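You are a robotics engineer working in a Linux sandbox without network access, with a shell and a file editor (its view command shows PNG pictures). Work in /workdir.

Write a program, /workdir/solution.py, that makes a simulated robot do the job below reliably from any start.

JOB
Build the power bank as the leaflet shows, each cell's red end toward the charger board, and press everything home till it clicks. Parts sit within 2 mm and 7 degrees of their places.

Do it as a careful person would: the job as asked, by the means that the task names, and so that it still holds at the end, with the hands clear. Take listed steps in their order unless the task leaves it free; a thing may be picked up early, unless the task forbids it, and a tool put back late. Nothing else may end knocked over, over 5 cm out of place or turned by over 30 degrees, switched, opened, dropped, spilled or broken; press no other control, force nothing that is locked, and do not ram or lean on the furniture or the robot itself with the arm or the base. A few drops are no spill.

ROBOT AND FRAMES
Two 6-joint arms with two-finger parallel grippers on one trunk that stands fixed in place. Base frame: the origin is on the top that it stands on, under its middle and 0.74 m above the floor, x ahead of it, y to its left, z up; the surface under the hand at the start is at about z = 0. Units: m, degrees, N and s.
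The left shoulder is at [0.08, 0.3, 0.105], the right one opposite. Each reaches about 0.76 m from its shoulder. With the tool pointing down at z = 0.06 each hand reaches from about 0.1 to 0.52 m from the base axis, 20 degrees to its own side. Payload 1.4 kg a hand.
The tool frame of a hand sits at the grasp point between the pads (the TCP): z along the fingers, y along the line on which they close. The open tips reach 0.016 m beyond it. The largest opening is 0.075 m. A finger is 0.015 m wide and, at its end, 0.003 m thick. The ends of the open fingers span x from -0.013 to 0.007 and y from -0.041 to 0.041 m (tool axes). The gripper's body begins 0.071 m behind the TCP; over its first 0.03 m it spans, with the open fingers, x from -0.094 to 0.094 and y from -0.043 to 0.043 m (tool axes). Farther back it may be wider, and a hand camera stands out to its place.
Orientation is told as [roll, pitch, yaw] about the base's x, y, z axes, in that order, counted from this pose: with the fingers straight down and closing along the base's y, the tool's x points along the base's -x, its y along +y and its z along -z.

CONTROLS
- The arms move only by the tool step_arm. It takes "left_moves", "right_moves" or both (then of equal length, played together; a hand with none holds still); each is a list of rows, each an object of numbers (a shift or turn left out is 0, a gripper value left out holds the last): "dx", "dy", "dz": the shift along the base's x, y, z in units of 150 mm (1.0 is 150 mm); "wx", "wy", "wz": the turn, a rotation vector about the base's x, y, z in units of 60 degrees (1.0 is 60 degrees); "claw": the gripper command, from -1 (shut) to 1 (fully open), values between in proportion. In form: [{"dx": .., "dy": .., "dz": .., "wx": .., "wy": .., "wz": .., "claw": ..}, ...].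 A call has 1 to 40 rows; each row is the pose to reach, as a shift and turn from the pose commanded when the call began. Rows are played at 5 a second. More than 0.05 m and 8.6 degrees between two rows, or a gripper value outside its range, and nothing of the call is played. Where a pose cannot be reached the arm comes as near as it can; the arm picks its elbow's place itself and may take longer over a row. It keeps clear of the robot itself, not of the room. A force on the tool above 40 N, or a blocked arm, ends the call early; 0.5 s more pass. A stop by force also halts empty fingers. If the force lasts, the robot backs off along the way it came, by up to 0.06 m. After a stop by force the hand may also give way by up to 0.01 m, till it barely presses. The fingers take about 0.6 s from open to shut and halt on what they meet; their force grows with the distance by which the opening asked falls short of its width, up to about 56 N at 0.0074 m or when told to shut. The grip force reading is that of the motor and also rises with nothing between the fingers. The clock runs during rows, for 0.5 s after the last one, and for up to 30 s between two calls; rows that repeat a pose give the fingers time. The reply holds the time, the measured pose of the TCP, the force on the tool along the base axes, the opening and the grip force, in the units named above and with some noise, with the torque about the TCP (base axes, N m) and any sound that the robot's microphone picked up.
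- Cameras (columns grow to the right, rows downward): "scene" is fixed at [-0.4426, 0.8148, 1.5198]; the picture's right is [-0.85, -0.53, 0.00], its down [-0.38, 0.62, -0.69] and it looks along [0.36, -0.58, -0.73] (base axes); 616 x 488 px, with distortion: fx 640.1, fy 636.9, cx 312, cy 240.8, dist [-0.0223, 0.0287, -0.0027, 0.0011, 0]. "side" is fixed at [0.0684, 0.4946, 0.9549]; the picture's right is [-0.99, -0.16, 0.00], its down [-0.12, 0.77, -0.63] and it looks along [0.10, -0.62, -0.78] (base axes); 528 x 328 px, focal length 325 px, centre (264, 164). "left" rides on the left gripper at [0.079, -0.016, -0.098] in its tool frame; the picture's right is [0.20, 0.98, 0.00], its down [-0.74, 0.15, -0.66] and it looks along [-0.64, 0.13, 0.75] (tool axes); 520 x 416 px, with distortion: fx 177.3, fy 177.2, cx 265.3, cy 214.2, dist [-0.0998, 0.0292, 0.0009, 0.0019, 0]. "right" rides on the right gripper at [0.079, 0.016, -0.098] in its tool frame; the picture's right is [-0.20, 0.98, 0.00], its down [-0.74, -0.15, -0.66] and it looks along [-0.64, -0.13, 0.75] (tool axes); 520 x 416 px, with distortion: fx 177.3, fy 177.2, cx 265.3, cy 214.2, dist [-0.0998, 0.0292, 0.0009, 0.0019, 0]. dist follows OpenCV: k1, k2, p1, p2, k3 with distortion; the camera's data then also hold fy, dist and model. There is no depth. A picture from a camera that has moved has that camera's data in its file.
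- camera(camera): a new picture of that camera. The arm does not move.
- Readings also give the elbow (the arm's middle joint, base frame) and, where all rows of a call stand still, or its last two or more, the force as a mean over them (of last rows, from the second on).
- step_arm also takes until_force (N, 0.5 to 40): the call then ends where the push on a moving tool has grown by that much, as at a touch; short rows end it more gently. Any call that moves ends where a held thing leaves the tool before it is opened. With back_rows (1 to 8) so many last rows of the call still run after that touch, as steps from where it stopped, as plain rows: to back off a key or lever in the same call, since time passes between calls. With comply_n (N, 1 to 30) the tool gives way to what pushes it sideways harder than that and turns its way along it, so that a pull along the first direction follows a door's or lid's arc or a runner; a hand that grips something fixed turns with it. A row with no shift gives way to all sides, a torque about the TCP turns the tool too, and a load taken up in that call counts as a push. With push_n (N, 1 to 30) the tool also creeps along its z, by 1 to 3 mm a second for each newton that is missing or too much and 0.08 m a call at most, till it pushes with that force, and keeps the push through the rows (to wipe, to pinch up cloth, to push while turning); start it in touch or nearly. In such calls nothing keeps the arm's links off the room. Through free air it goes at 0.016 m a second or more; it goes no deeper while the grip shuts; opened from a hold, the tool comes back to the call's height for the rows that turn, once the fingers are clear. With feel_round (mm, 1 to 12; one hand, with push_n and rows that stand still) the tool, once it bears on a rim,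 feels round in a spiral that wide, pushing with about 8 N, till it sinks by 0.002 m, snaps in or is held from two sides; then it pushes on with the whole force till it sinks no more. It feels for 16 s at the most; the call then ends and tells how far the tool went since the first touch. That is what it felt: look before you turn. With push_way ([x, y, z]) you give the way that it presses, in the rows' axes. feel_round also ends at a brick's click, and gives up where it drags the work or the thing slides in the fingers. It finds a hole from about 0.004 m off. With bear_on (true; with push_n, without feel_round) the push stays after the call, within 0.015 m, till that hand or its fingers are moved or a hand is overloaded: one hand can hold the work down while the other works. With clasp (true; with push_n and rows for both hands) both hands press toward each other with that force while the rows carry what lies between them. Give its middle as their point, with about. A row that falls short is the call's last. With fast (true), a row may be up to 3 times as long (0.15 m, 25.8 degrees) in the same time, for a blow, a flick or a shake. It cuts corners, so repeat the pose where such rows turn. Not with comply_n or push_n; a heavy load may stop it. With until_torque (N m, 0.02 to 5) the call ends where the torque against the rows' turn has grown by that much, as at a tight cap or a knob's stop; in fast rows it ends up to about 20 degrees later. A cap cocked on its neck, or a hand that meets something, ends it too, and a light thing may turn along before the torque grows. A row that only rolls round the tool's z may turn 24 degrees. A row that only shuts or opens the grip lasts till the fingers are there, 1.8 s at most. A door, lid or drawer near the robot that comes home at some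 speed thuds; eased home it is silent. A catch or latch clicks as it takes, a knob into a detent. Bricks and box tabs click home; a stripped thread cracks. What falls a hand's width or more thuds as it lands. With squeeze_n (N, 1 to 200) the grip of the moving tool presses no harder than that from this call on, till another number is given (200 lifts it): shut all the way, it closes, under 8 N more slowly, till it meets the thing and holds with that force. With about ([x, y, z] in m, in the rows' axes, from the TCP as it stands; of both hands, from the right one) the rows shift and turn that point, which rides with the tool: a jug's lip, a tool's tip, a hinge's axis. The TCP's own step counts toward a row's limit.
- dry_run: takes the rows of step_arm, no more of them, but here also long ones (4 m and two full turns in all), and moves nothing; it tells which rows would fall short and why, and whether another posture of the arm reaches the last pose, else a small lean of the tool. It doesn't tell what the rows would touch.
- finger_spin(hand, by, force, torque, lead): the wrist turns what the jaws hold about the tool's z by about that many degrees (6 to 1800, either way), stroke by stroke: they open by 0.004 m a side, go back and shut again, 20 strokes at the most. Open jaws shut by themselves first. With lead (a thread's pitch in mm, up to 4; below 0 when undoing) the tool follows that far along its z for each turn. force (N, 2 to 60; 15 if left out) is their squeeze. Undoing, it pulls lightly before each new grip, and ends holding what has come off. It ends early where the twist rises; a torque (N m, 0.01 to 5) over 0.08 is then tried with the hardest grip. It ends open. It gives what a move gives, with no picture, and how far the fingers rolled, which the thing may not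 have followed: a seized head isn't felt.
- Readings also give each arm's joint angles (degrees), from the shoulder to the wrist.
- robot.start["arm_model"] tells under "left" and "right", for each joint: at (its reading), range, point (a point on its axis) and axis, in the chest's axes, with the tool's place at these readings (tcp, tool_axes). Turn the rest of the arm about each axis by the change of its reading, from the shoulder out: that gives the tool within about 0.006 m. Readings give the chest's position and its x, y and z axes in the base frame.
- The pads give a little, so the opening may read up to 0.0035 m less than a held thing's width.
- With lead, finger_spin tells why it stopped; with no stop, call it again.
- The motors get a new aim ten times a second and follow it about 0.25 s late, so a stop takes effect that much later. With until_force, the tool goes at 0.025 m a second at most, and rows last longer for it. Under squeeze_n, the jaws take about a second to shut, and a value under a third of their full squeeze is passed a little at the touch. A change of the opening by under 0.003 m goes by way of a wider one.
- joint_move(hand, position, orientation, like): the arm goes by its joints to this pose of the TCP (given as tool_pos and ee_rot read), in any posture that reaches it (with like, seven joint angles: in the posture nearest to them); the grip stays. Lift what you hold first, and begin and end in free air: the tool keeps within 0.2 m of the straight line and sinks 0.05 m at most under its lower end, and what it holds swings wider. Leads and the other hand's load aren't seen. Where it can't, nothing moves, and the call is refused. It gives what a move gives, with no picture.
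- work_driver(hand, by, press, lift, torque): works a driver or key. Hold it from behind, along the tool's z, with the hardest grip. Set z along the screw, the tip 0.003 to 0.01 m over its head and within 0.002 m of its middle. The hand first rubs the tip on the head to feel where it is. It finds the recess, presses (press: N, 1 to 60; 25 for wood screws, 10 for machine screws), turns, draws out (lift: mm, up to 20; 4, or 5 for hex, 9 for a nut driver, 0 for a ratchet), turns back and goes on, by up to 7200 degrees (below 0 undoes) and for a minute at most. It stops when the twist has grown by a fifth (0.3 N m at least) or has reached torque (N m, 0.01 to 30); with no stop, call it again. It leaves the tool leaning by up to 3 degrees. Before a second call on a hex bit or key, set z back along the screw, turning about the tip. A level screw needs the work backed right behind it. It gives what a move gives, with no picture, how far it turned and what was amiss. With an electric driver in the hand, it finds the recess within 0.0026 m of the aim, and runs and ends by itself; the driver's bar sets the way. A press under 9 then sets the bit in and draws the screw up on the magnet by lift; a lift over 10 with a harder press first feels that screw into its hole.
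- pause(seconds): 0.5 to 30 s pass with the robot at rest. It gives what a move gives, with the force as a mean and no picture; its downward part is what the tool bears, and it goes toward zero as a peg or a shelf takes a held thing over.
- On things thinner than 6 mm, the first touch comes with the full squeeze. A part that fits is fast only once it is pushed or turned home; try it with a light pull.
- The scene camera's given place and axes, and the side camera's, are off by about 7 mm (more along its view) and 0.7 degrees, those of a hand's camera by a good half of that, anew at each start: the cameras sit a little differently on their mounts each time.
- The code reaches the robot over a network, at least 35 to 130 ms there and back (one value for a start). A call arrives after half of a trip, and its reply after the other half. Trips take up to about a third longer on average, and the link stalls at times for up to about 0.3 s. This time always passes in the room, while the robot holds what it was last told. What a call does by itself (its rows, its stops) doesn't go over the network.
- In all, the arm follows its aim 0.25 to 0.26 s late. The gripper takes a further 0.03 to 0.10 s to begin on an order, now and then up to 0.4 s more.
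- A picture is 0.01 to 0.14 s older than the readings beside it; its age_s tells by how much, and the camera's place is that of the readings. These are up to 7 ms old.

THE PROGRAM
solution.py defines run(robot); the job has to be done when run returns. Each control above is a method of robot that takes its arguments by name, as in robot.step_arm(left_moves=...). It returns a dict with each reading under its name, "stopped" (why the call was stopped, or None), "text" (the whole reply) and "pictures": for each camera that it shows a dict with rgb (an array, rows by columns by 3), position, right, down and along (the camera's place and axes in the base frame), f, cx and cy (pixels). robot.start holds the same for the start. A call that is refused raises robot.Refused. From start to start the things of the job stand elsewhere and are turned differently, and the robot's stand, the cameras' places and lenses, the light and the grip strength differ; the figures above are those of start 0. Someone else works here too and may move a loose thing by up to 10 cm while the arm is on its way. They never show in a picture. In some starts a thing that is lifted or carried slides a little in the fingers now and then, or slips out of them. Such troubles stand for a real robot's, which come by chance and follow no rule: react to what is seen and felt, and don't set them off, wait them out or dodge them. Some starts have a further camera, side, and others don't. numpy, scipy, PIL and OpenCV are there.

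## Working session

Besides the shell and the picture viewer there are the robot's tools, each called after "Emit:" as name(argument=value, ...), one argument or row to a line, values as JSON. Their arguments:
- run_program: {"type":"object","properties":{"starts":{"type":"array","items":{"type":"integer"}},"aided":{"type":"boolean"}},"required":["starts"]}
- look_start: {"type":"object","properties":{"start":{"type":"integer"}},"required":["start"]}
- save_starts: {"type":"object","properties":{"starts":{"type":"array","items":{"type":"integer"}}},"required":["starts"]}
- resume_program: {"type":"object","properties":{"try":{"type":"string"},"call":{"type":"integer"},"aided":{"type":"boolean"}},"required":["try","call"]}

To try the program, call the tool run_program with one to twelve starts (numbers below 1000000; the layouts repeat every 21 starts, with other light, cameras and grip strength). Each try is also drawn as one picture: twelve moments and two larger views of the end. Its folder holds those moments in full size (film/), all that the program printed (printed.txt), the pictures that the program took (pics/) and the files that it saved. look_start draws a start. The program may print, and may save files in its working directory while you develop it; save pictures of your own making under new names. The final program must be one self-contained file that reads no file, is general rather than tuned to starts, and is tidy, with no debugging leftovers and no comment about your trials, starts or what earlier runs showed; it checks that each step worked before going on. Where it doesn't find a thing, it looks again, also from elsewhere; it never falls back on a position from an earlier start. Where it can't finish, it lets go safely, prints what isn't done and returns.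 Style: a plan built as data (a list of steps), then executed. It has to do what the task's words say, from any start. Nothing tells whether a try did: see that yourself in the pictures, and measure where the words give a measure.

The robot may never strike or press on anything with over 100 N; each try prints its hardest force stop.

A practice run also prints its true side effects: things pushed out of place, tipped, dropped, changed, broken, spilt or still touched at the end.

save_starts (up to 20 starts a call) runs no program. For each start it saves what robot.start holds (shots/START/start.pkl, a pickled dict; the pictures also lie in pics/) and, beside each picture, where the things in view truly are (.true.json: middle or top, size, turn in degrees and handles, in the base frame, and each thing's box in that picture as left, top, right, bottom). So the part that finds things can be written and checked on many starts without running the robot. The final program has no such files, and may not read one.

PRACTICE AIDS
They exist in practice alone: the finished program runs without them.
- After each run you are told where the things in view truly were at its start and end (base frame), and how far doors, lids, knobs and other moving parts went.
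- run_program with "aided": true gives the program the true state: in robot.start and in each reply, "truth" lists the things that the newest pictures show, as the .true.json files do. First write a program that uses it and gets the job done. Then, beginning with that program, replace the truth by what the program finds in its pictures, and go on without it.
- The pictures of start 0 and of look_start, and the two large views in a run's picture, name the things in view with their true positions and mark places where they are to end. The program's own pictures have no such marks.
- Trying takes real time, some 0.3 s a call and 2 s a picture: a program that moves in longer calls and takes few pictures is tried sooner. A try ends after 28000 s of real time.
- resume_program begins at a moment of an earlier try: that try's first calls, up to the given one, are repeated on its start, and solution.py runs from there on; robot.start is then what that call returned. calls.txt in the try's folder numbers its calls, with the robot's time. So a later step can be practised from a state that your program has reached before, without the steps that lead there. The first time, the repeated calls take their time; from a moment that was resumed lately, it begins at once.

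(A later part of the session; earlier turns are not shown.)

View /workdir/w/sc0.png

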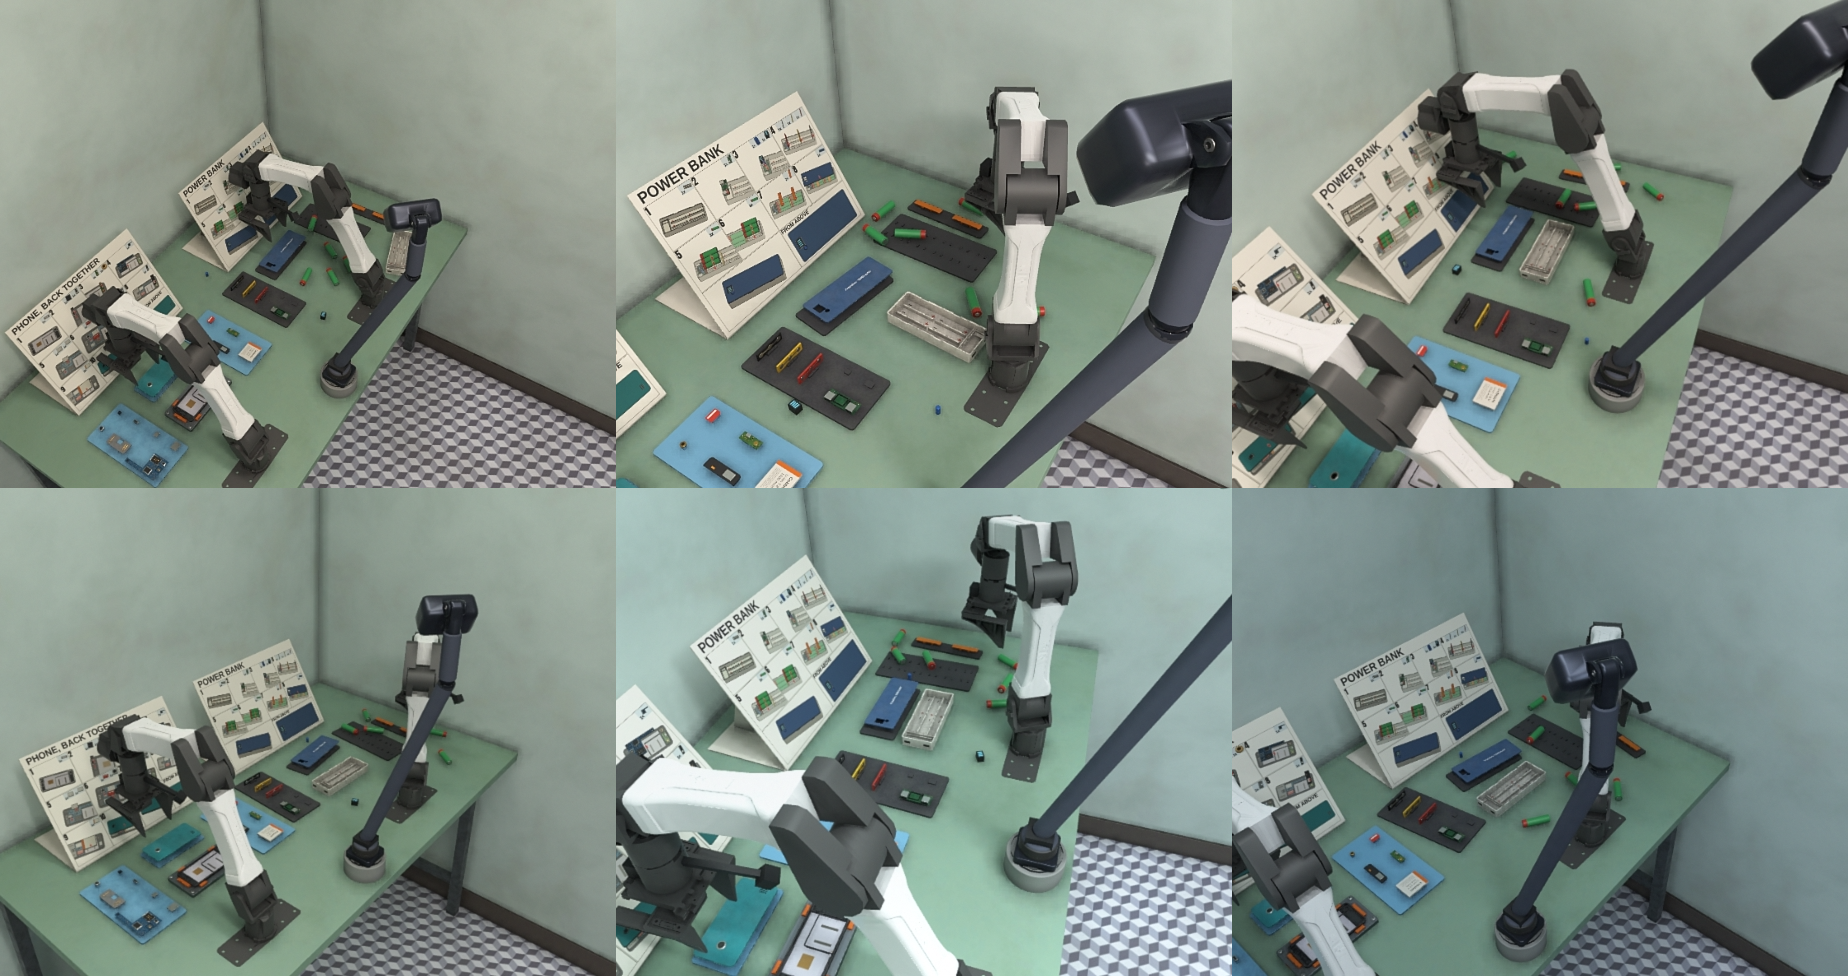

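View /workdir/w/sc1.png

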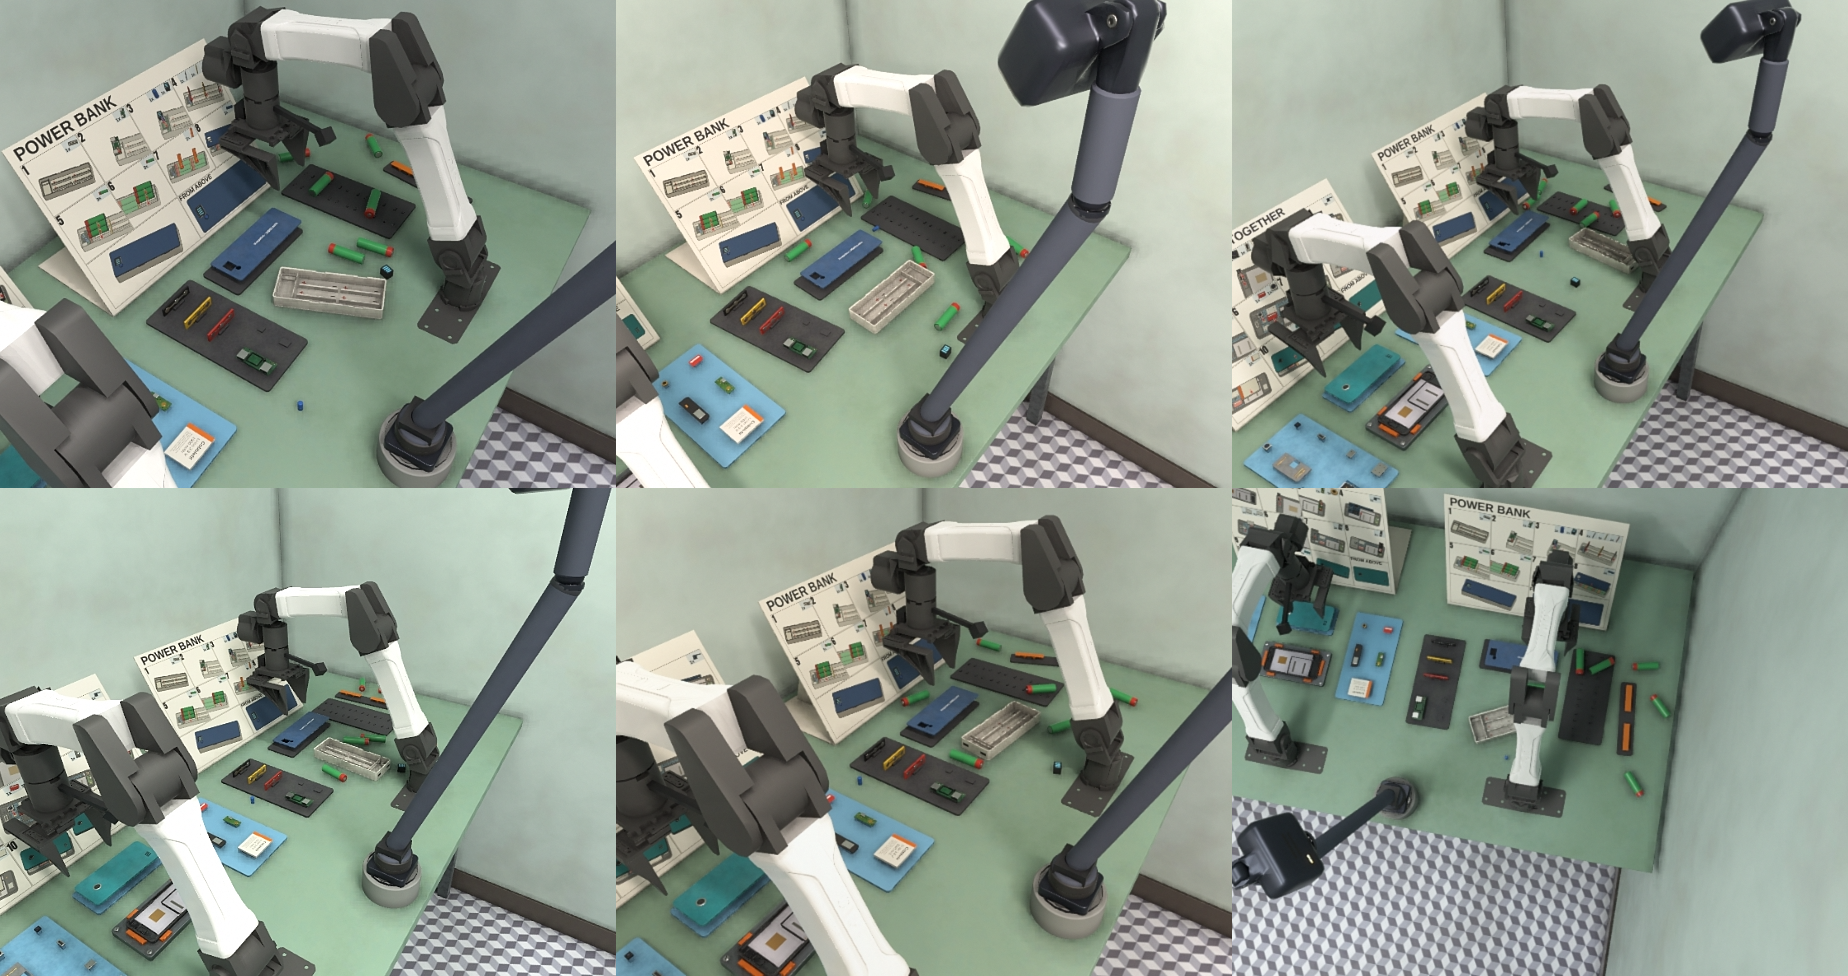

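Emit:
look_start(
  start=1,
)

```text
t: 0.0
left_tool_pos: [0.3963, 0.2953, 0.1206]
left_ee_rot: [-0.4, 0.5, 0.2]
left_force: [-0.5, 0.6, -0.1]
left_torque: [-0.03, -0.01, -0.02]
left_width: 0.075
left_finger_force: 0.0
left_joint angles: [0.5, 24.7, 0.0, 75.5, 80.3, 89.6, 0.7]
left_elbow: [0.1937, 0.2974, 0.3451]
right_tool_pos: [0.162, -0.5416, 0.1235]
right_ee_rot: [-0.6, 0.1, -0.1]
right_force: [-0.5, -0.1, 0.4]
right_torque: [0.01, 0.0, 0.04]
right_width: 0.075
right_finger_force: 0.1
right_joint angles: [-58.7, 1.8, 0.0, 103.2, 74.6, 90.4, -58.6]
right_elbow: [0.0725, -0.3221, 0.3698]
chest position: [-0.0001, 0.0001, 0.105]
chest axes: [[1.0, 0.0, 0.0], [0.0, 1.0, 0.0], [0.0, 0.0, 1.0]]
pictures: runs/003_start1/pics/000_scene.png, runs/003_start1/pics/000_right.png, runs/003_start1/pics/000_left.png, runs/003_start1/pics/000_side.png
```

```bash
cd /workdir; python3 -c "
import pickle,cv2,numpy as np
d=pickle.load(open(f'shots/1/start.pkl','rb'))
im=d['pictures']['scene']['rgb']
cv2.imwrite('w/a.png',cv2.resize(im[80:350,0:280],None,fx=4.5,fy=4.5,interpolation=cv2.INTER_CUBIC)[...,::-1])
"
```

```text
(no output)
```

View /workdir/w/a.png

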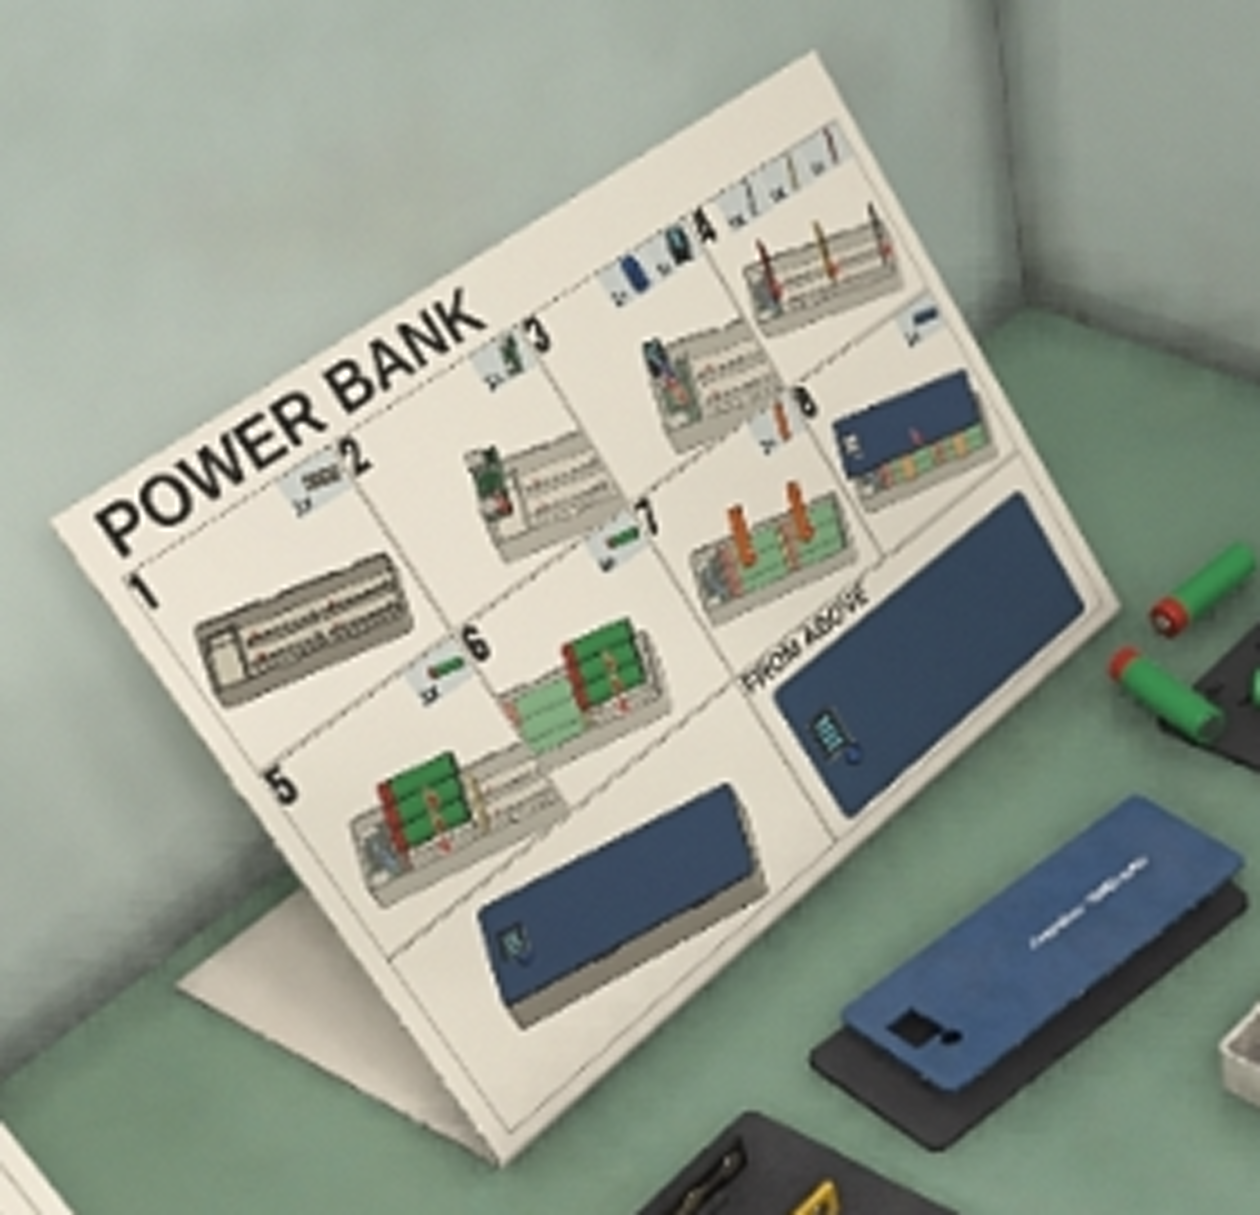

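View /workdir/runs/003_start1/pics/000_scene.png

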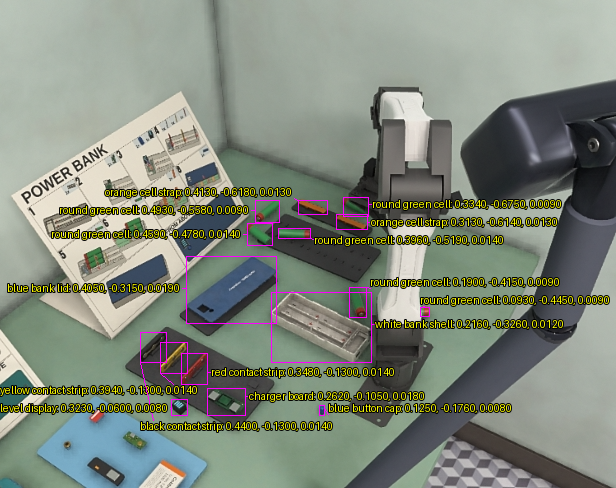

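```bash
cd /workdir; ls -R runs | head -30; cat shots/1/pics/000_right.true.json; echo; cat shots/9/pics/000_right.true.json; python3 -c "
import json,glob
for s in range(19,40):
    T=json.load(open(f'shots/{s}/pics/000_scene.true.json'))['things']
    print('---',s, len(T), [p.split('_')[-1][:-4] for p in glob.glob(f'shots/{s}/pics/*.png')])
    for t in T: 
      if s<23 or 'shell' in t['name']: print('  ',t['name'][:14].ljust(14),t['centre'],t['yaw'],t['tilt'], t['size'] if s<2 else '', 'box' in t)
"
```

```text
runs:
003_start1

runs/003_start1:
pics

runs/003_start1/pics:
000_left.json
000_left.png
000_right.json
000_right.png
000_scene.json
000_scene.png
000_side.json
000_side.png
{"time_s": 0.0, "things": [{"name": "white bank shell", "centre": [0.216, -0.326, 0.012], "size": [0.178, 0.068, 0.024], "yaw": -2.0, "tilt": 0, "foot_top_z": [0.0, 0.024], "box": [389, 12, 605, 211]}, {"name": "red contact strip", "centre": [0.348, -0.13, 0.014], "size": [0.004, 0.062, 0.017], "yaw": 0.0, "tilt": 0, "foot_top_z": [0.005, 0.022], "box": [522, 192, 581, 208]}, {"name": "yellow contact strip", "centre": [0.394, -0.13, 0.014], "size": [0.004, 0.062, 0.017], "yaw": 0.0, "tilt": 0, "foot_top_z": [0.005, 0.022], "box": [500, 214, 571, 228]}, {"name": "black contact strip", "centre": [0.44, -0.13, 0.014], "size": [0.004, 0.062, 0.017], "yaw": 0.0, "tilt": 0, "foot_top_z": [0.005, 0.022], "box": [483, 231, 540, 243]}, {"name": "charger board", "centre": [0.262, -0.105, 0.018], "size": [0.023, 0.06, 0.009], "yaw": -90.0, "tilt": 0, "foot_top_z": [0.013, 0.022]}, {"name": "level display", "centre": [0.323, -0.06, 0.008], "size": [0.014, 0.018, 0.016], "yaw": -97.0, "tilt": 0, "foot_top_z": [0.0, 0.016]}, {"name": "blue button cap", "centre": [0.125, -0.176, 0.008], "size": [0.008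, 0.008, 0.015], "yaw": 156.0, "tilt": 0, "foot_top_z": [0.0, 0.015]}, {"name": "round green cell", "centre": [0.093, -0.445, 0.009], "size": [0.065, 0.018, 0.018], "yaw": 35.0, "tilt": 0, "foot_top_z": [0.0, 0.018], "box": [322, 3, 379, 88]}, {"name": "round green cell", "centre": [0.334, -0.675, 0.009], "size": [0.065, 0.018, 0.018], "yaw": 170.0, "tilt": 0, "foot_top_z": [0.0, 0.018], "box": [226, 242, 231, 259]}, {"name": "round green cell", "centre": [0.19, -0.415, 0.009], "size": [0.065, 0.018, 0.018], "yaw": -48.0, "tilt": 0, "foot_top_z": [0.0, 0.018], "box": [346, 115, 404, 170]}, {"name": "round green cell", "centre": [0.396, -0.519, 0.014], "size": [0.065, 0.018, 0.018], "yaw": 27.0, "tilt": 129, "foot_top_z": [0.002, 0.027], "box": [294, 244, 319, 266]}, {"name": "round green cell", "centre": [0.459, -0.478, 0.014], "size": [0.065, 0.018, 0.018], "yaw": 165.0, "tilt": 0, "foot_top_z": [0.005, 0.023], "box": [319, 257, 331, 279]}, {"name": "round green cell", "centre": [0.493, -0.558, 0.009], "size": [0.065, 0.018, 0.018], "yaw": -94.0, "tilt": 0, "foot_top_z": [0.0, 0.018], "box": [280, 272, 307, 283]}, {"name": "orange cell strap", "centre": [0.313, -0.614, 0.013], "size": [0.014, 0.068, 0.006], "yaw": -92.0, "tilt": 0, "foot_top_z": [0.01, 0.016], "box": [239, 224, 257, 249]}, {"name": "orange cell strap", "centre": [0.413, -0.618, 0.013], "size": [0.014, 0.068, 0.006], "yaw": -92.0, "tilt": 0, "foot_top_z": [0.01, 0.016], "box": [255, 257, 267, 274]}, {"name": "blue bank lid", "centre": [0.405, -0.315, 0.019], "size": [0.178, 0.068, 0.005], "yaw": -98.0, "tilt": 0, "foot_top_z": [0.016, 0.022], "box": [386, 228, 469, 255]}]}
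{"time_s": 0.0, "things": [{"name": "white bank shell", "centre": [0.242, -0.303, 0.012], "size": [0.178, 0.068, 0.024], "yaw": -4.0, "tilt": 0, "foot_top_z": [0.0, 0.024], "box": [168, -21, 273, 101]}, {"name": "red contact strip", "centre": [0.348, -0.13, 0.014], "size": [0.004, 0.062, 0.017], "yaw": 0.0, "tilt": 0, "foot_top_z": [0.005, 0.022], "box": [383, 59, 468, 81]}, {"name": "yellow contact strip", "centre": [0.394, -0.13, 0.014], "size": [0.004, 0.062, 0.017], "yaw": 0.0, "tilt": 0, "foot_top_z": [0.005, 0.022], "box": [376, 113, 442, 132]}, {"name": "black contact strip", "centre": [0.44, -0.13, 0.014], "size": [0.004, 0.062, 0.017], "yaw": 0.0, "tilt": 0, "foot_top_z": [0.005, 0.022], "box": [371, 151, 427, 170]}, {"name": "charger board", "centre": [0.262, -0.105, 0.018], "size": [0.023, 0.06, 0.009], "yaw": -90.0, "tilt": 0, "foot_top_z": [0.013, 0.022]}, {"name": "level display", "centre": [0.125, -0.333, 0.008], "size": [0.014, 0.018, 0.016], "yaw": -65.0, "tilt": 0, "foot_top_z": [0.0, 0.016]}, {"name": "blue button cap", "centre": [0.35, -0.056, 0.008], "size": [0.008, 0.008, 0.015], "yaw": 86.0, "tilt": 0, "foot_top_z": [0.0, 0.015], "box": [492, 34, 534, 57]}, {"name": "round green cell", "centre": [0.412, -0.689, 0.009], "size": [0.065, 0.018, 0.018], "yaw": -64.0, "tilt": 0, "foot_top_z": [0.0, 0.018], "box": [21, 199, 51, 227]}, {"name": "round green cell", "centre": [0.248, -0.232, 0.009], "size": [0.065, 0.018, 0.018], "yaw": -12.0, "tilt": 0, "foot_top_z": [0.0, 0.018], "box": [293, -20, 318, 6]}, {"name": "round green cell", "centre": [0.117, -0.453, 0.009], "size": [0.065, 0.018, 0.018], "yaw": 20.0, "tilt": 0, "foot_top_z": [0.0, 0.018]}, {"name": "round green cell", "centre": [0.272, -0.385, 0.009], "size": [0.065, 0.018, 0.018], "yaw": 23.0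, "tilt": 0, "foot_top_z": [0.0, 0.018], "box": [83, -33, 178, 84]}, {"name": "round green cell", "centre": [0.241, -0.418, 0.009], "size": [0.065, 0.018, 0.018], "yaw": -158.0, "tilt": 180, "foot_top_z": [0.0, 0.018], "box": [24, -49, 129, 52]}, {"name": "round green cell", "centre": [0.322, -0.692, 0.009], "size": [0.065, 0.018, 0.018], "yaw": -158.0, "tilt": 0, "foot_top_z": [0.0, 0.018], "box": [-46, 157, -4, 183]}, {"name": "orange cell strap", "centre": [0.309, -0.612, 0.013], "size": [0.014, 0.068, 0.006], "yaw": -87.0, "tilt": 0, "foot_top_z": [0.01, 0.016], "box": [-53, 113, 26, 167]}, {"name": "orange cell strap", "centre": [0.408, -0.606, 0.013], "size": [0.014, 0.068, 0.006], "yaw": -87.0, "tilt": 0, "foot_top_z": [0.01, 0.016], "box": [46, 186, 94, 223]}, {"name": "blue bank lid", "centre": [0.413, -0.348, 0.019], "size": [0.178, 0.068, 0.005], "yaw": -89.0, "tilt": 0, "foot_top_z": [0.016, 0.022], "box": [153, 131, 300, 209]}]}--- 19 16 ['scene', 'left', 'right', 'side']
   white bank she [0.222, -0.244, 0.012] -88.0 0  True
   red contact st [0.293, -0.054, 0.014] -6.0 0  True
   yellow contact [0.339, -0.058, 0.014] -6.0 0  True
   black contact  [0.384, -0.063, 0.014] -6.0 0  True
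   charger board  [0.21, -0.02, 0.018] -96.0 0  True
   level display  [0.165, -0.368, 0.008] -84.0 0  True
   blue button ca [0.126, -0.204, 0.008] 29.0 0  True
   round green ce [0.059, -0.506, 0.009] -58.0 0  True
   round green ce [0.283, -0.629, 0.009] -140.0 0  True
   round green ce [0.386, -0.43, 0.016] 44.0 5  True
   round green ce [0.422, -0.619, 0.009] 147.0 0  True
   round green ce [0.125, -0.627, 0.009] -32.0 0  True
   round green ce [0.427, -0.183, 0.009] -102.0 0  True
   orange cell st [0.315, -0.566, 0.013] -90.0 0  True
   blue bank lid  [0.345, -0.267, 0.019] -96.0 0  True
   teal back cove [0.37, 0.29, 0.018] -90.0 0  True
--- 20 16 ['scene', 'left', 'right', 'side']
   white bank she [0.211, -0.249, 0.012] 106.0 0  True
   red contact st [0.293, -0.031, 0.014] 1.0 0  True
   yellow contact [0.339, -0.03, 0.014] 1.0 0  True
   black contact  [0.385, -0.029, 0.014] 1.0 0  True
   charger board  [0.207, -0.007, 0.018] -89.0 0  True
   level display  [0.472, -0.052, 0.008] 118.0 0  True
   blue button ca [0.366, -0.342, 0.008] 69.0 0  True
   round green ce [0.502, -0.497, 0.009] 105.0 0  True
   round green ce [0.232, -0.431, 0.014] 178.0 135  True
   round green ce [0.11, -0.501, 0.009] 83.0 0  True
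   round green ce [0.336, -0.593, 0.009] 132.0 0  True
   round green ce [0.309, -0.306, 0.009] -66.0 0  True
   round green ce [0.478, -0.302, 0.009] 107.0 0  True
   orange cell st [0.237, -0.519, 0.013] -92.0 0  True
   orange cell st [0.337, -0.522, 0.013] -92.0 0  True
   blue bank lid  [0.4, -0.226, 0.019] -92.0 0  True
--- 21 16 ['scene', 'left', 'right', 'side']
   white bank she [0.074, -0.51, 0.012] -72.0 0  True
   red contact st [0.348, -0.13, 0.014] 0.0 0  True
   yellow contact [0.394, -0.13, 0.014] 0.0 0  True
   black contact  [0.44, -0.13, 0.014] 0.0 0  True
   charger board  [0.262, -0.105, 0.018] -90.0 0  True
   level display  [0.151, -0.166, 0.008] -163.0 0  True
   blue button ca [0.545, -0.113, 0.008] -172.0 0  False
   round green ce [0.27, -0.403, 0.009] 147.0 0  True
   round green ce [0.206, -0.309, 0.009] 144.0 0  True
   round green ce [0.383, -0.472, 0.014] 108.0 34  True
   round green ce [0.276, -0.266, 0.009] -79.0 0  True
   round green ce [0.189, -0.379, 0.009] 141.0 0  True
   round green ce [0.504, -0.622, 0.009] 11.0 0  True
   orange cell st [0.2, -0.623, 0.013] -89.0 0  True
   orange cell st [0.3, -0.621, 0.013] -89.0 0  False
   blue bank lid  [0.394, -0.313, 0.019] -89.0 0  True
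--- 22 16 ['scene', 'left', 'right', 'side']
   white bank she [0.216, -0.326, 0.012] -2.0 0  True
   red contact st [0.348, -0.13, 0.014] 0.0 0  True
   yellow contact [0.394, -0.13, 0.014] 0.0 0  True
   black contact  [0.44, -0.13, 0.014] 0.0 0  True
   charger board  [0.262, -0.105, 0.018] -90.0 0  True
   level display  [0.323, -0.06, 0.008] -97.0 0  True
   blue button ca [0.125, -0.176, 0.008] 156.0 0  True
   round green ce [0.093, -0.445, 0.009] 35.0 0  True
   round green ce [0.334, -0.675, 0.009] 170.0 0  True
   round green ce [0.19, -0.415, 0.009] -48.0 0  True
   round green ce [0.396, -0.519, 0.014] 27.0 129  True
   round green ce [0.459, -0.478, 0.014] 165.0 0  True
   round green ce [0.493, -0.558, 0.009] -94.0 0  True
   orange cell st [0.313, -0.614, 0.013] -92.0 0  True
   orange cell st [0.413, -0.618, 0.013] -92.0 0  True
   blue bank lid  [0.405, -0.315, 0.019] -98.0 0  True
--- 23 16 ['scene', 'left', 'right', 'side']
   white bank she [0.247, -0.271, 0.012] -89.0 0  True
--- 24 16 ['scene', 'left', 'right', 'side']
   white bank she [0.277, -0.269, 0.012] -93.0 0  True
--- 25 16 ['scene', 'left', 'right', 'side']
   white bank she [0.28, -0.32, 0.012] -90.0 0  True
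--- 26 16 ['scene', 'left', 'right', 'side']
   white bank she [0.293, -0.294, 0.012] -91.0 0  True
--- 27 16 ['scene', 'left', 'right', 'side']
   white bank she [0.241, -0.18, 0.012] -157.0 0  True
--- 28 16 ['scene', 'left', 'right', 'side']
   white bank she [0.248, -0.208, 0.012] 88.0 0  True
--- 29 16 ['scene', 'left', 'right', 'side']
   white bank she [0.212, -0.358, 0.012] -9.0 0  True
--- 30 16 ['scene', 'left', 'right', 'side']
   white bank she [0.242, -0.303, 0.012] -4.0 0  True
--- 31 16 ['scene', 'left', 'right', 'side']
   white bank she [0.272, -0.325, 0.012] -98.0 0  True
--- 32 16 ['scene', 'left', 'right', 'side']
   white bank she [0.239, -0.223, 0.012] -63.0 0  True
--- 33 16 ['scene', 'left', 'right', 'side']
   white bank she [0.286, -0.251, 0.012] -81.0 0  True
--- 34 16 ['scene', 'left', 'right', 'side']
   white bank she [0.283, -0.328, 0.012] -91.0 0  True
--- 35 16 ['scene', 'left', 'right', 'side']
   white bank she [0.282, -0.311, 0.012] -86.0 0  True
--- 36 16 ['scene', 'left', 'right', 'side']
   white bank she [0.29, -0.206, 0.012] -89.0 0  True
--- 37 16 ['scene', 'left', 'right', 'side']
   white bank she [0.24, -0.282, 0.012] 0.0 0  True
--- 38 16 ['scene', 'left', 'right', 'side']
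   white bank she [0.266, -0.328, 0.012] -82.0 0  True
--- 39 16 ['scene', 'left', 'right', 'side']
   white bank she [0.281, -0.307, 0.012] -105.0 0  True
```

```bash
cd /workdir; cat > solution.py <<'EOF'
import numpy as np, pickle, time, os
from scipy.spatial.transform import Rotation as Rot
R0 = np.diag([-1.,1,-1])
def rot_of(rpy): return Rot.from_euler('xyz', rpy, degrees=True).as_matrix() @ R0
LOG=[]
def run(robot):
    print(os.getcwd(), os.cpu_count())
    st = {'r': robot.start}
    print(robot.start.get('truth'))
    print([k for k in robot.start])
    print([a for a in dir(robot) if not a.startswith('_')])
    def pose():
        r=st['r']; return np.array(r['right_tool_pos']), rot_of(r['right_ee_rot'])
    def go(p, rpy, claw=None):
        p0,Rm=pose()
        d=np.array(p)-p0; w=Rot.from_matrix(rot_of(rpy)@Rm.T).as_rotvec(degrees=True)
        n=int(max(1,np.ceil(np.linalg.norm(d)/0.025),np.ceil(np.linalg.norm(w)/6)))
        rows=[]
        for i in range(1,n+1):
            a=d*i/n/0.15; b=w*i/n/60
            row=dict(dx=a[0],dy=a[1],dz=a[2],wx=b[0],wy=b[1],wz=b[2])
            if claw is not None: row['claw']=claw
            rows.append({k:float(v) for k,v in row.items()})
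        t=time.time()
        r=robot.step_arm(right_moves=rows+[rows[-1]])
        st['r']=r
        print('go',p,rpy,'->',r['right_tool_pos'],r['right_ee_rot'],r['right_force'],r['stopped'],list(r.get('pictures',{})),round(time.time()-t,2))
        return r
    def snap(name):
        t=time.time()
        r=robot.camera(camera='right')
        LOG.append((name,{k:v for k,v in st['r'].items() if k!='pictures'},r))
        print(name,list(r),round(time.time()-t,2))
        return r
    r=go([0.30,-0.32,0.2],[0,0,0]); print(r['text']); print(r.get('truth'))
    r=snap('a'); print(r['text'])
    # leaflet
    for y in (-0.2,-0.32,-0.44):
        go([0.42,y,0.2],[0,-25,0]); snap('leaf')
    for y in (-0.44,-0.32,-0.2):
        go([0.48,y,0.27],[0,-25,0]); snap('leaf')
    go([0.36,-0.32,0.15],[0,0,0])
    for p,rpy in [([0.30,-0.32,0.06],[0,0,0]),([0.30,-0.26,0.05],[0,0,0]),([0.30,-0.38,0.05],[0,0,0]),
                  ([0.33,-0.32,0.06],[0,20,0]),([0.33,-0.26,0.05],[0,20,0]),([0.33,-0.38,0.05],[0,20,0]),
                  ([0.28,-0.32,0.06],[0,0,60]),([0.28,-0.26,0.05],[0,0,90]),([0.28,-0.32,0.05],[0,0,0]),([0.28,-0.38,0.05],[0,0,-90]),([0.28,-0.28,0.05],[0,0,-90]),
                  ([0.28,-0.1,0.06],[0,0,0]),([0.26,-0.086,0.045],[0,0,0]),([0.26,-0.06,0.045],[0,0,80]),([0.34,-0.115,0.05],[0,0,0]),([0.42,-0.115,0.05],[0,0,0]),([0.37,-0.1,0.05],[0,0,80]),
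                  ([0.41,-0.3,0.05],[0,0,0]),([0.39,-0.459,0.04],[0,0,0]),([0.38,-0.54,0.05],[0,0,0]),([0.3,-0.62,0.04],[0,0,0]),([0.3,-0.64,0.04],[0,0,-80]),([0.25,-0.4,0.12],[0,0,0]),([0.17,-0.22,0.04],[0,0,40])]:
        go(p,rpy); snap('v')
    go([0.3,-0.3,0.15],[0,0,0])
    pickle.dump(LOG,open('log.pkl','wb'))
EOF
```

```text
(no output)
```

Emit:
run_program(
  starts=[4],
  aided=true,
)

```text
start 4: the program ran to its end; ended at 77 s after 64 calls; force stops 0; side effects: none; picture: runs/004_start4/film.png
truly, at the start (base frame, m): white bank shell middle [0.28, -0.32, 0.012], turned -90.0 degrees; red contact strip middle [0.32, -0.115, 0.014], turned -3.0 degrees; yellow contact strip middle [0.366, -0.117, 0.014], turned -3.0 degrees; black contact strip middle [0.412, -0.12, 0.014], turned -3.0 degrees; charger board middle [0.236, -0.086, 0.018], turned -93.0 degrees; level display middle [0.145, -0.237, 0.008], turned -154.0 degrees; blue button cap middle [0.37, -0.459, 0.013], turned -122.0 degrees; round green cell middle [0.346, -0.541, 0.014], turned -59.0 degrees; round green cell middle [0.15, -0.597, 0.009], turned -33.0 degrees; round green cell middle [0.139, -0.423, 0.009], turned -158.0 degrees; round green cell middle [0.142, -0.504, 0.009], turned -101.0 degrees; round green cell middle [0.456, -0.628, 0.009], turned 88.0 degrees; round green cell middle [0.426, -0.537, 0.014], turned 130.0 degrees; orange cell strap middle [0.271, -0.62, 0.013], turned -93.0 degrees; orange cell strap middle [0.371, -0.626, 0.013], turned -93.0 degrees; blue bank lid middle [0.373, -0.343, 0.019], turned -91.0 degrees
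truly, at the end (base frame, m): white bank shell middle [0.28, -0.32, 0.012], turned -90.0 degrees; red contact strip middle [0.32, -0.115, 0.014], turned -3.0 degrees; yellow contact strip middle [0.366, -0.117, 0.014], turned -3.0 degrees; black contact strip middle [0.412, -0.12, 0.014], turned -3.0 degrees; charger board middle [0.236, -0.086, 0.018], turned -93.0 degrees; level display middle [0.145, -0.237, 0.008], turned -154.0 degrees; blue button cap middle [0.37, -0.459, 0.013], turned -122.0 degrees; round green cell middle [0.347, -0.54, 0.014], turned -58.0 degrees; round green cell middle [0.15, -0.597, 0.009], turned -33.0 degrees; round green cell middle [0.139, -0.423, 0.009], turned -158.0 degrees; round green cell middle [0.142, -0.504, 0.009], turned -101.0 degrees; round green cell middle [0.456, -0.628, 0.009], turned 88.0 degrees; round green cell middle [0.426, -0.537, 0.014], turned 130.0 degrees; orange cell strap middle [0.271, -0.62, 0.013], turned -93.0 degrees; orange cell strap middle [0.371, -0.626, 0.013], turned -93.0 degrees; blue bank lid middle [0.373, -0.343, 0.019], turned -91.0 degrees
 [0.2813, -0.2806, 0.0494] [0.3, -0.1, -90.4] [1.4, -1.0, 0.9] None [] 0.6
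v ['stopped', 'text', 'taken', 'truth', 'pictures'] 0.45
go [0.28, -0.1, 0.06] [0, 0, 0] -> [0.2744, -0.1012, 0.0602] [-0.2, 0.0, -0.9] [-1.0, -1.6, 0.1] None [] 1.3
v ['stopped', 'text', 'taken', 'truth', 'pictures'] 0.75
go [0.26, -0.086, 0.045] [0, 0, 0] -> [0.2641, -0.0845, 0.0495] [0.3, -0.4, 0.8] [0.4, 0.4, 0.5] None [] 0.44
v ['stopped', 'text', 'taken', 'truth', 'pictures'] 0.44
go [0.26, -0.06, 0.045] [0, 0, 80] -> [0.2566, -0.0613, 0.042] [-0.5, 0.4, 79.2] [0.5, 0.0, 1.1] None [] 1.21
v ['stopped', 'text', 'taken', 'truth', 'pictures'] 0.59
go [0.34, -0.115, 0.05] [0, 0, 0] -> [0.3387, -0.1139, 0.0492] [-0.4, -0.2, 1.4] [-2.0, -1.5, -1.1] None [] 1.35
v ['stopped', 'text', 'taken', 'truth', 'pictures'] 0.75
go [0.42, -0.115, 0.05] [0, 0, 0] -> [0.419, -0.1145, 0.051] [0.2, -0.4, -0.9] [-3.1, -1.1, -0.3] None [] 0.56
v ['stopped', 'text', 'taken', 'truth', 'pictures'] 0.49
go [0.37, -0.1, 0.05] [0, 0, 80] -> [0.3724, -0.1005, 0.045] [0.7, 1.0, 79.4] [2.7, 1.1, 0.0] None [] 1.19
v ['stopped', 'text', 'taken', 'truth', 'pictures'] 0.72
go [0.41, -0.3, 0.05] [0, 0, 0] -> [0.4086, -0.2984, 0.0547] [-0.7, -0.3, 1.5] [-3.6, -0.5, -1.0] None [] 1.21
v ['stopped', 'text', 'taken', 'truth', 'pictures'] 0.54
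go [0.39, -0.459, 0.04] [0, 0, 0] -> [0.3903, -0.4594, 0.041] [-0.8, -0.1, -0.8] [-3.1, 1.7, -0.6] None [] 0.87
v ['stopped', 'text', 'taken', 'truth', 'pictures'] 0.76
go [0.38, -0.54, 0.05] [0, 0, 0] -> [0.3805, -0.5401, 0.0479] [0.3, 0.0, -0.2] [-2.1, 2.7, -1.7] None [] 0.77
v ['stopped', 'text', 'taken', 'truth', 'pictures'] 0.52
go [0.3, -0.62, 0.04] [0, 0, 0] -> [0.3003, -0.6191, 0.0379] [0.8, 0.5, 0.0] [1.5, -0.8, 0.7] None [] 0.89
v ['stopped', 'text', 'taken', 'truth', 'pictures'] 0.57
go [0.3, -0.64, 0.04] [0, 0, -80] -> [0.3166, -0.6094, 0.0504] [-1.2, 2.3, -75.0] [1.1, 4.6, 0.6] None [] 1.47
v ['stopped', 'text', 'taken', 'truth', 'pictures'] 0.74
go [0.25, -0.4, 0.12] [0, 0, 0] -> [0.302, -0.6094, 0.0447] [-0.8, 1.4, -71.8] [-0.5, 2.6, -0.9] stopped in row 3 (right hand): the arm was blocked; the commanded pose is now the measured one [] 0.5
v ['stopped', 'text', 'taken', 'truth', 'pictures'] 0.5
go [0.17, -0.22, 0.04] [0, 0, 40] -> [0.2158, -0.3391, 0.0407] [0.3, -0.1, 6.6] [1.5, -0.3, -0.5] None [] 1.19
v ['stopped', 'text', 'taken', 'truth', 'pictures'] 0.49
go [0.3, -0.3, 0.15] [0, 0, 0] -> [0.2933, -0.3005, 0.149] [0.4, -0.1, 0.7] [-2.2, 0.4, -1.9] None [] 0.62
```

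```bash
cd /workdir; ls runs/004_start4 runs/004_start4/pics | head -30; head -c 9000 runs/004_start4/printed.txt | cut -c1-900
```

```text
runs/004_start4:
calls.txt
film
film.png
log.pkl
pics
printed.txt
solution.py

runs/004_start4/pics:
000_left.json
000_left.png
000_right.json
000_right.png
000_scene.json
000_scene.png
000_side.json
000_side.png
002_right.json
002_right.png
005_right.json
005_right.png
007_right.json
007_right.png
009_right.json
009_right.png
011_right.json
011_right.png
014_right.json
014_right.png
/workdir/runs/004_start4 2
[{'name': 'white bank shell', 'centre': [0.28, -0.32, 0.012], 'size': [0.178, 0.068, 0.024], 'yaw': -90.0, 'tilt': 0, 'foot_top_z': [0.0, 0.024]}, {'name': 'red contact strip', 'centre': [0.32, -0.115, 0.014], 'size': [0.004, 0.062, 0.017], 'yaw': -3.0, 'tilt': 0, 'foot_top_z': [0.005, 0.022]}, {'name': 'yellow contact strip', 'centre': [0.366, -0.117, 0.014], 'size': [0.004, 0.062, 0.017], 'yaw': -3.0, 'tilt': 0, 'foot_top_z': [0.005, 0.022]}, {'name': 'black contact strip', 'centre': [0.412, -0.12, 0.014], 'size': [0.004, 0.062, 0.017], 'yaw': -3.0, 'tilt': 0, 'foot_top_z': [0.005, 0.022]}, {'name': 'charger board', 'centre': [0.236, -0.086, 0.018], 'size': [0.023, 0.06, 0.009], 'yaw': -93.0, 'tilt': 0, 'foot_top_z': [0.013, 0.022]}, {'name': 'level display', 'centre': [0.145, -0.237, 0.008], 'size': [0.014, 0.018, 0.016], 'yaw': -154.0, 'tilt': 0, 'foot_top_z': [0.0, 0.016]}, {'name':
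['stopped', 'text', 't', 'left_tool_pos', 'left_ee_rot', 'left_force', 'left_torque', 'left_width', 'left_finger_force', 'left_joint angles', 'left_elbow', 'right_tool_pos', 'right_ee_rot', 'right_force', 'right_torque', 'right_width', 'right_finger_force', 'right_joint angles', 'right_elbow', 'chest position', 'chest axes', 'truth', 'pictures', 'arm_model']
['Refused', 'start']
go [0.3, -0.32, 0.2] [0, 0, 0] -> [0.2632, -0.3767, 0.1784] [0.0, -0.3, 0.1] [-2.3, 0.0, -1.6] None [] 0.79
t: 2.4
left_tool_pos: [0.3942, 0.2949, 0.1214]
left_ee_rot: [-0.5, 1.0, -0.1]
left_force: [0.1, 0.5, 0.7]
left_torque: [-0.01, 0.0, -0.01]
left_width: 0.0748
left_finger_force: 0.1
left_joint angles: [0.5, 24.8, 0.0, 75.3, 80.9, 89.5, 0.5]
left_elbow: [0.1909, 0.2997, 0.3454]
right_tool_pos: [0.2632, -0.3767, 0.1784]
right_ee_rot: [0.0, -0.3, 0.1]
right_force: [-2.3, 0.0, -1.6]
right_torque: [0.0, -0.04, 0.02]
right_width: 0.0748
right_finger_force: 0.1
right_joint angles: [-17.3, -2.0, 0.0, 94.3, 87.5, 89.9, -17.3]
right_elbow: [0.0665, -0.304, 0.3711]
right hand out of reach, approached as far as the arm can: row 9 (row 9: joint 4 at its end (1 is at the shoulder); short by 0.021 m and 0.0 degrees)
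right joints allow a turn about the tool's z of: [90.0, -50.0]
chest position: [0.0, -0.0001, 0.1051]
chest axes: [[1.0, 0.0, 0.0], [0.0, 1.0, 0.0], [0.0, 0.0, 1.0]]
[{'name': 'white bank shell', 'centre': [0.28, -0.32, 0.012], 'size': [0.178, 0.068, 0.024], 'yaw': -90.0, 'tilt': 0, 'foot_top_z': [0.0, 0.024]}, {'name': 'red contact strip', 'centre': [0.32, -0.115, 0.014], 'size': [0.004, 0.062, 0.017], 'yaw': -3.0, 'tilt': 0, 'foot_top_z': [0.005, 0.022]}, {'name': 'yellow contact strip', 'centre': [0.366, -0.117, 0.014], 'size': [0.004, 0.062, 0.017], 'yaw': -3.0, 'tilt': 0, 'foot_top_z': [0.005, 0.022]}, {'name': 'black contact strip', 'centre': [0.412, -0.12, 0.014], 'size': [0.004, 0.062, 0.017], 'yaw': -3.0, 'tilt': 0, 'foot_top_z': [0.005, 0.022]}, {'name': 'charger board', 'centre': [0.236, -0.086, 0.018], 'size': [0.023, 0.06, 0.009], 'yaw': -93.0, 'tilt': 0, 'foot_top_z': [0.013, 0.022]}, {'name': 'level display', 'centre': [0.145, -0.237, 0.008], 'size': [0.014, 0.018, 0.016], 'yaw': -154.0, 'tilt': 0, 'foot_top_z': [0.0, 0.016]}, {'name':
a ['stopped', 'text', 'taken', 'truth', 'pictures'] 0.59
taken
go [0.42, -0.2, 0.2] [0, -25, 0] -> [0.416, -0.2007, 0.1999] [-0.1, -24.1, 0.3] [-2.2, -0.7, -1.5] None [] 0.87
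leaf ['stopped', 'text', 'taken', 'truth', 'pictures'] 0.78
go [0.42, -0.32, 0.2] [0, -25, 0] -> [0.4248, -0.3191, 0.1982] [-0.3, -25.0, -1.0] [0.9, 0.0, -0.1] None [] 0.63
leaf ['stopped', 'text', 'taken', 'truth', 'pictures'] 0.47
go [0.42, -0.44, 0.2] [0, -25, 0] -> [0.4177, -0.4405, 0.2027] [-0.1, -26.0, 0.5] [-2.2, 0.7, -2.9] None [] 0.62
leaf ['stopped', 'text', 'taken', 'truth', 'pictures'] 0.57
go [0.48, -0.44, 0.27] [0, -25, 0] -> [0.4534, -0.4396, 0.2431] [0.3, -25.8, 0.7] [-4.6, 0.8, -4.7] None [] 0.62
leaf ['stopped', 'text', 'taken', 'truth', 'pictures'] 0.61
go [0.48, -0.32, 0.27] [0, -25, 0] -> [0.4642, -0.4002, 0.2444] [0.5, -25.2, 0.5] [-2.1, 0.1, -2.4] None [] 0.61
leaf ['stopped', 'text', 'taken', 'truth', 'pictures'] 0.76
go [0.48, -0.2, 0.27] [0, -25, 0] -> [0.4711, -0.3218, 0.2509] [0.2, -25.2, 0.2] [0.6, -0.6, 0.3] None [] 0.83
leaf ['stopped', 'text', 'taken', 'truth', 'pictures'] 0.7
go [0.36, -0.32, 0.15] [0, 0, 0] -> [0.3577, -0.3196, 0.1528] [0.1, -0.2, -0.3] [-0.7, -0.9, -0.6] None [] 1.2
go [0.3, -0.32, 0.06] [0, 0, 0] -> [0.3017, -0.3186, 0.0609] [0.1, 0.2, -0.2] [2.5, 0.7, -0.2] None [] 0.86
v ['stopped', 'text', 'taken', 'truth', 'pictures'] 0.72
go [0.3, -0.26, 0.05] [0, 0, 0] -> [0.2994, -0.2621, 0.0516] [-0.2, -0.3, 0.3] [1.3, 0.4, 1.1] None [] 0.48
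v ['stopped', 'text', 'taken', 'truth', 'pictures'] 0.52
go [0.3, -0.38, 0.05] [0, 0, 0] -> [0.2955, -0.3783, 0.0488] [-0.4, 0.0, -0.3] [-1.7, 1.3, -1.2] None [] 0.63
v ['stopped', 'text', 'taken', 'truth', 'pictures'] 0.5
go [0.33, -0.32, 0.06] [0, 20, 0] -> [0.3316, -0.3232, 0.06] [0.0, 19.2, 0.3] [-2.5, 0.5, -1.0] None [] 0.53
v ['stopped', 'text', 'taken', 'truth', 'pictures'] 0.46
go [0.33, -0.26, 0.05] [0, 20, 0] -> [0.3305, -0.2611, 0.0519] [-0.4, 20.4, 0.2] [0.0, 0.0, 0.6] None [] 0.46
v ['stopped', 'text', 'taken', 'truth', 'pictures'] 0.6
go [0.33, -0.38, 0.05] [0, 20, 0] -> [0.3284, -0.3757, 0.0493] [0.5, 20.3, -0.7] [-3.3, 1.7, 0.1] None [] 0.65
v ['stopped', 'text', 'taken', 'truth', 'pictures'] 0.42
go [0.28, -0.32, 0.06] [0, 0, 60] -> [0.2839, -0.3244, 0.0599] [-0.1, 0.5, 59.8] [0.8, 0.3, 1.1] None [] 0.95
v ['stopped', 'text', 'taken', 'truth', 'pictures'] 0.6
go [0.28, -0.26, 0.05] [0, 0, 90] -> [0.2791, -0.2582, 0.0503] [-0.1, -0.3, 89.6] [1.4, -0.7, -0.4] None [] 0.66
v ['stopped', 'text', 'taken', 'truth', 'pictures'] 0.71
go [0.28, -0.32, 0.05] [0, 0, 0] -> [0.2749, -0.3184, 0.0482] [0.1, 0.0, 1.6] [-2.2, 0.0, -0.4] None [] 1.24
v ['stopped', 'text', 'taken', 'truth', 'pictures'] 0.53
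go [0.28, -0.38, 0.05] [0, 0, -90] -> [0.2873, -0.3808, 0.0508] [0.1, -0.3, -90.0] [1.9, -1.3, 0.1] None [] 1.28
v ['stopped', 'text', 'taken', '
```

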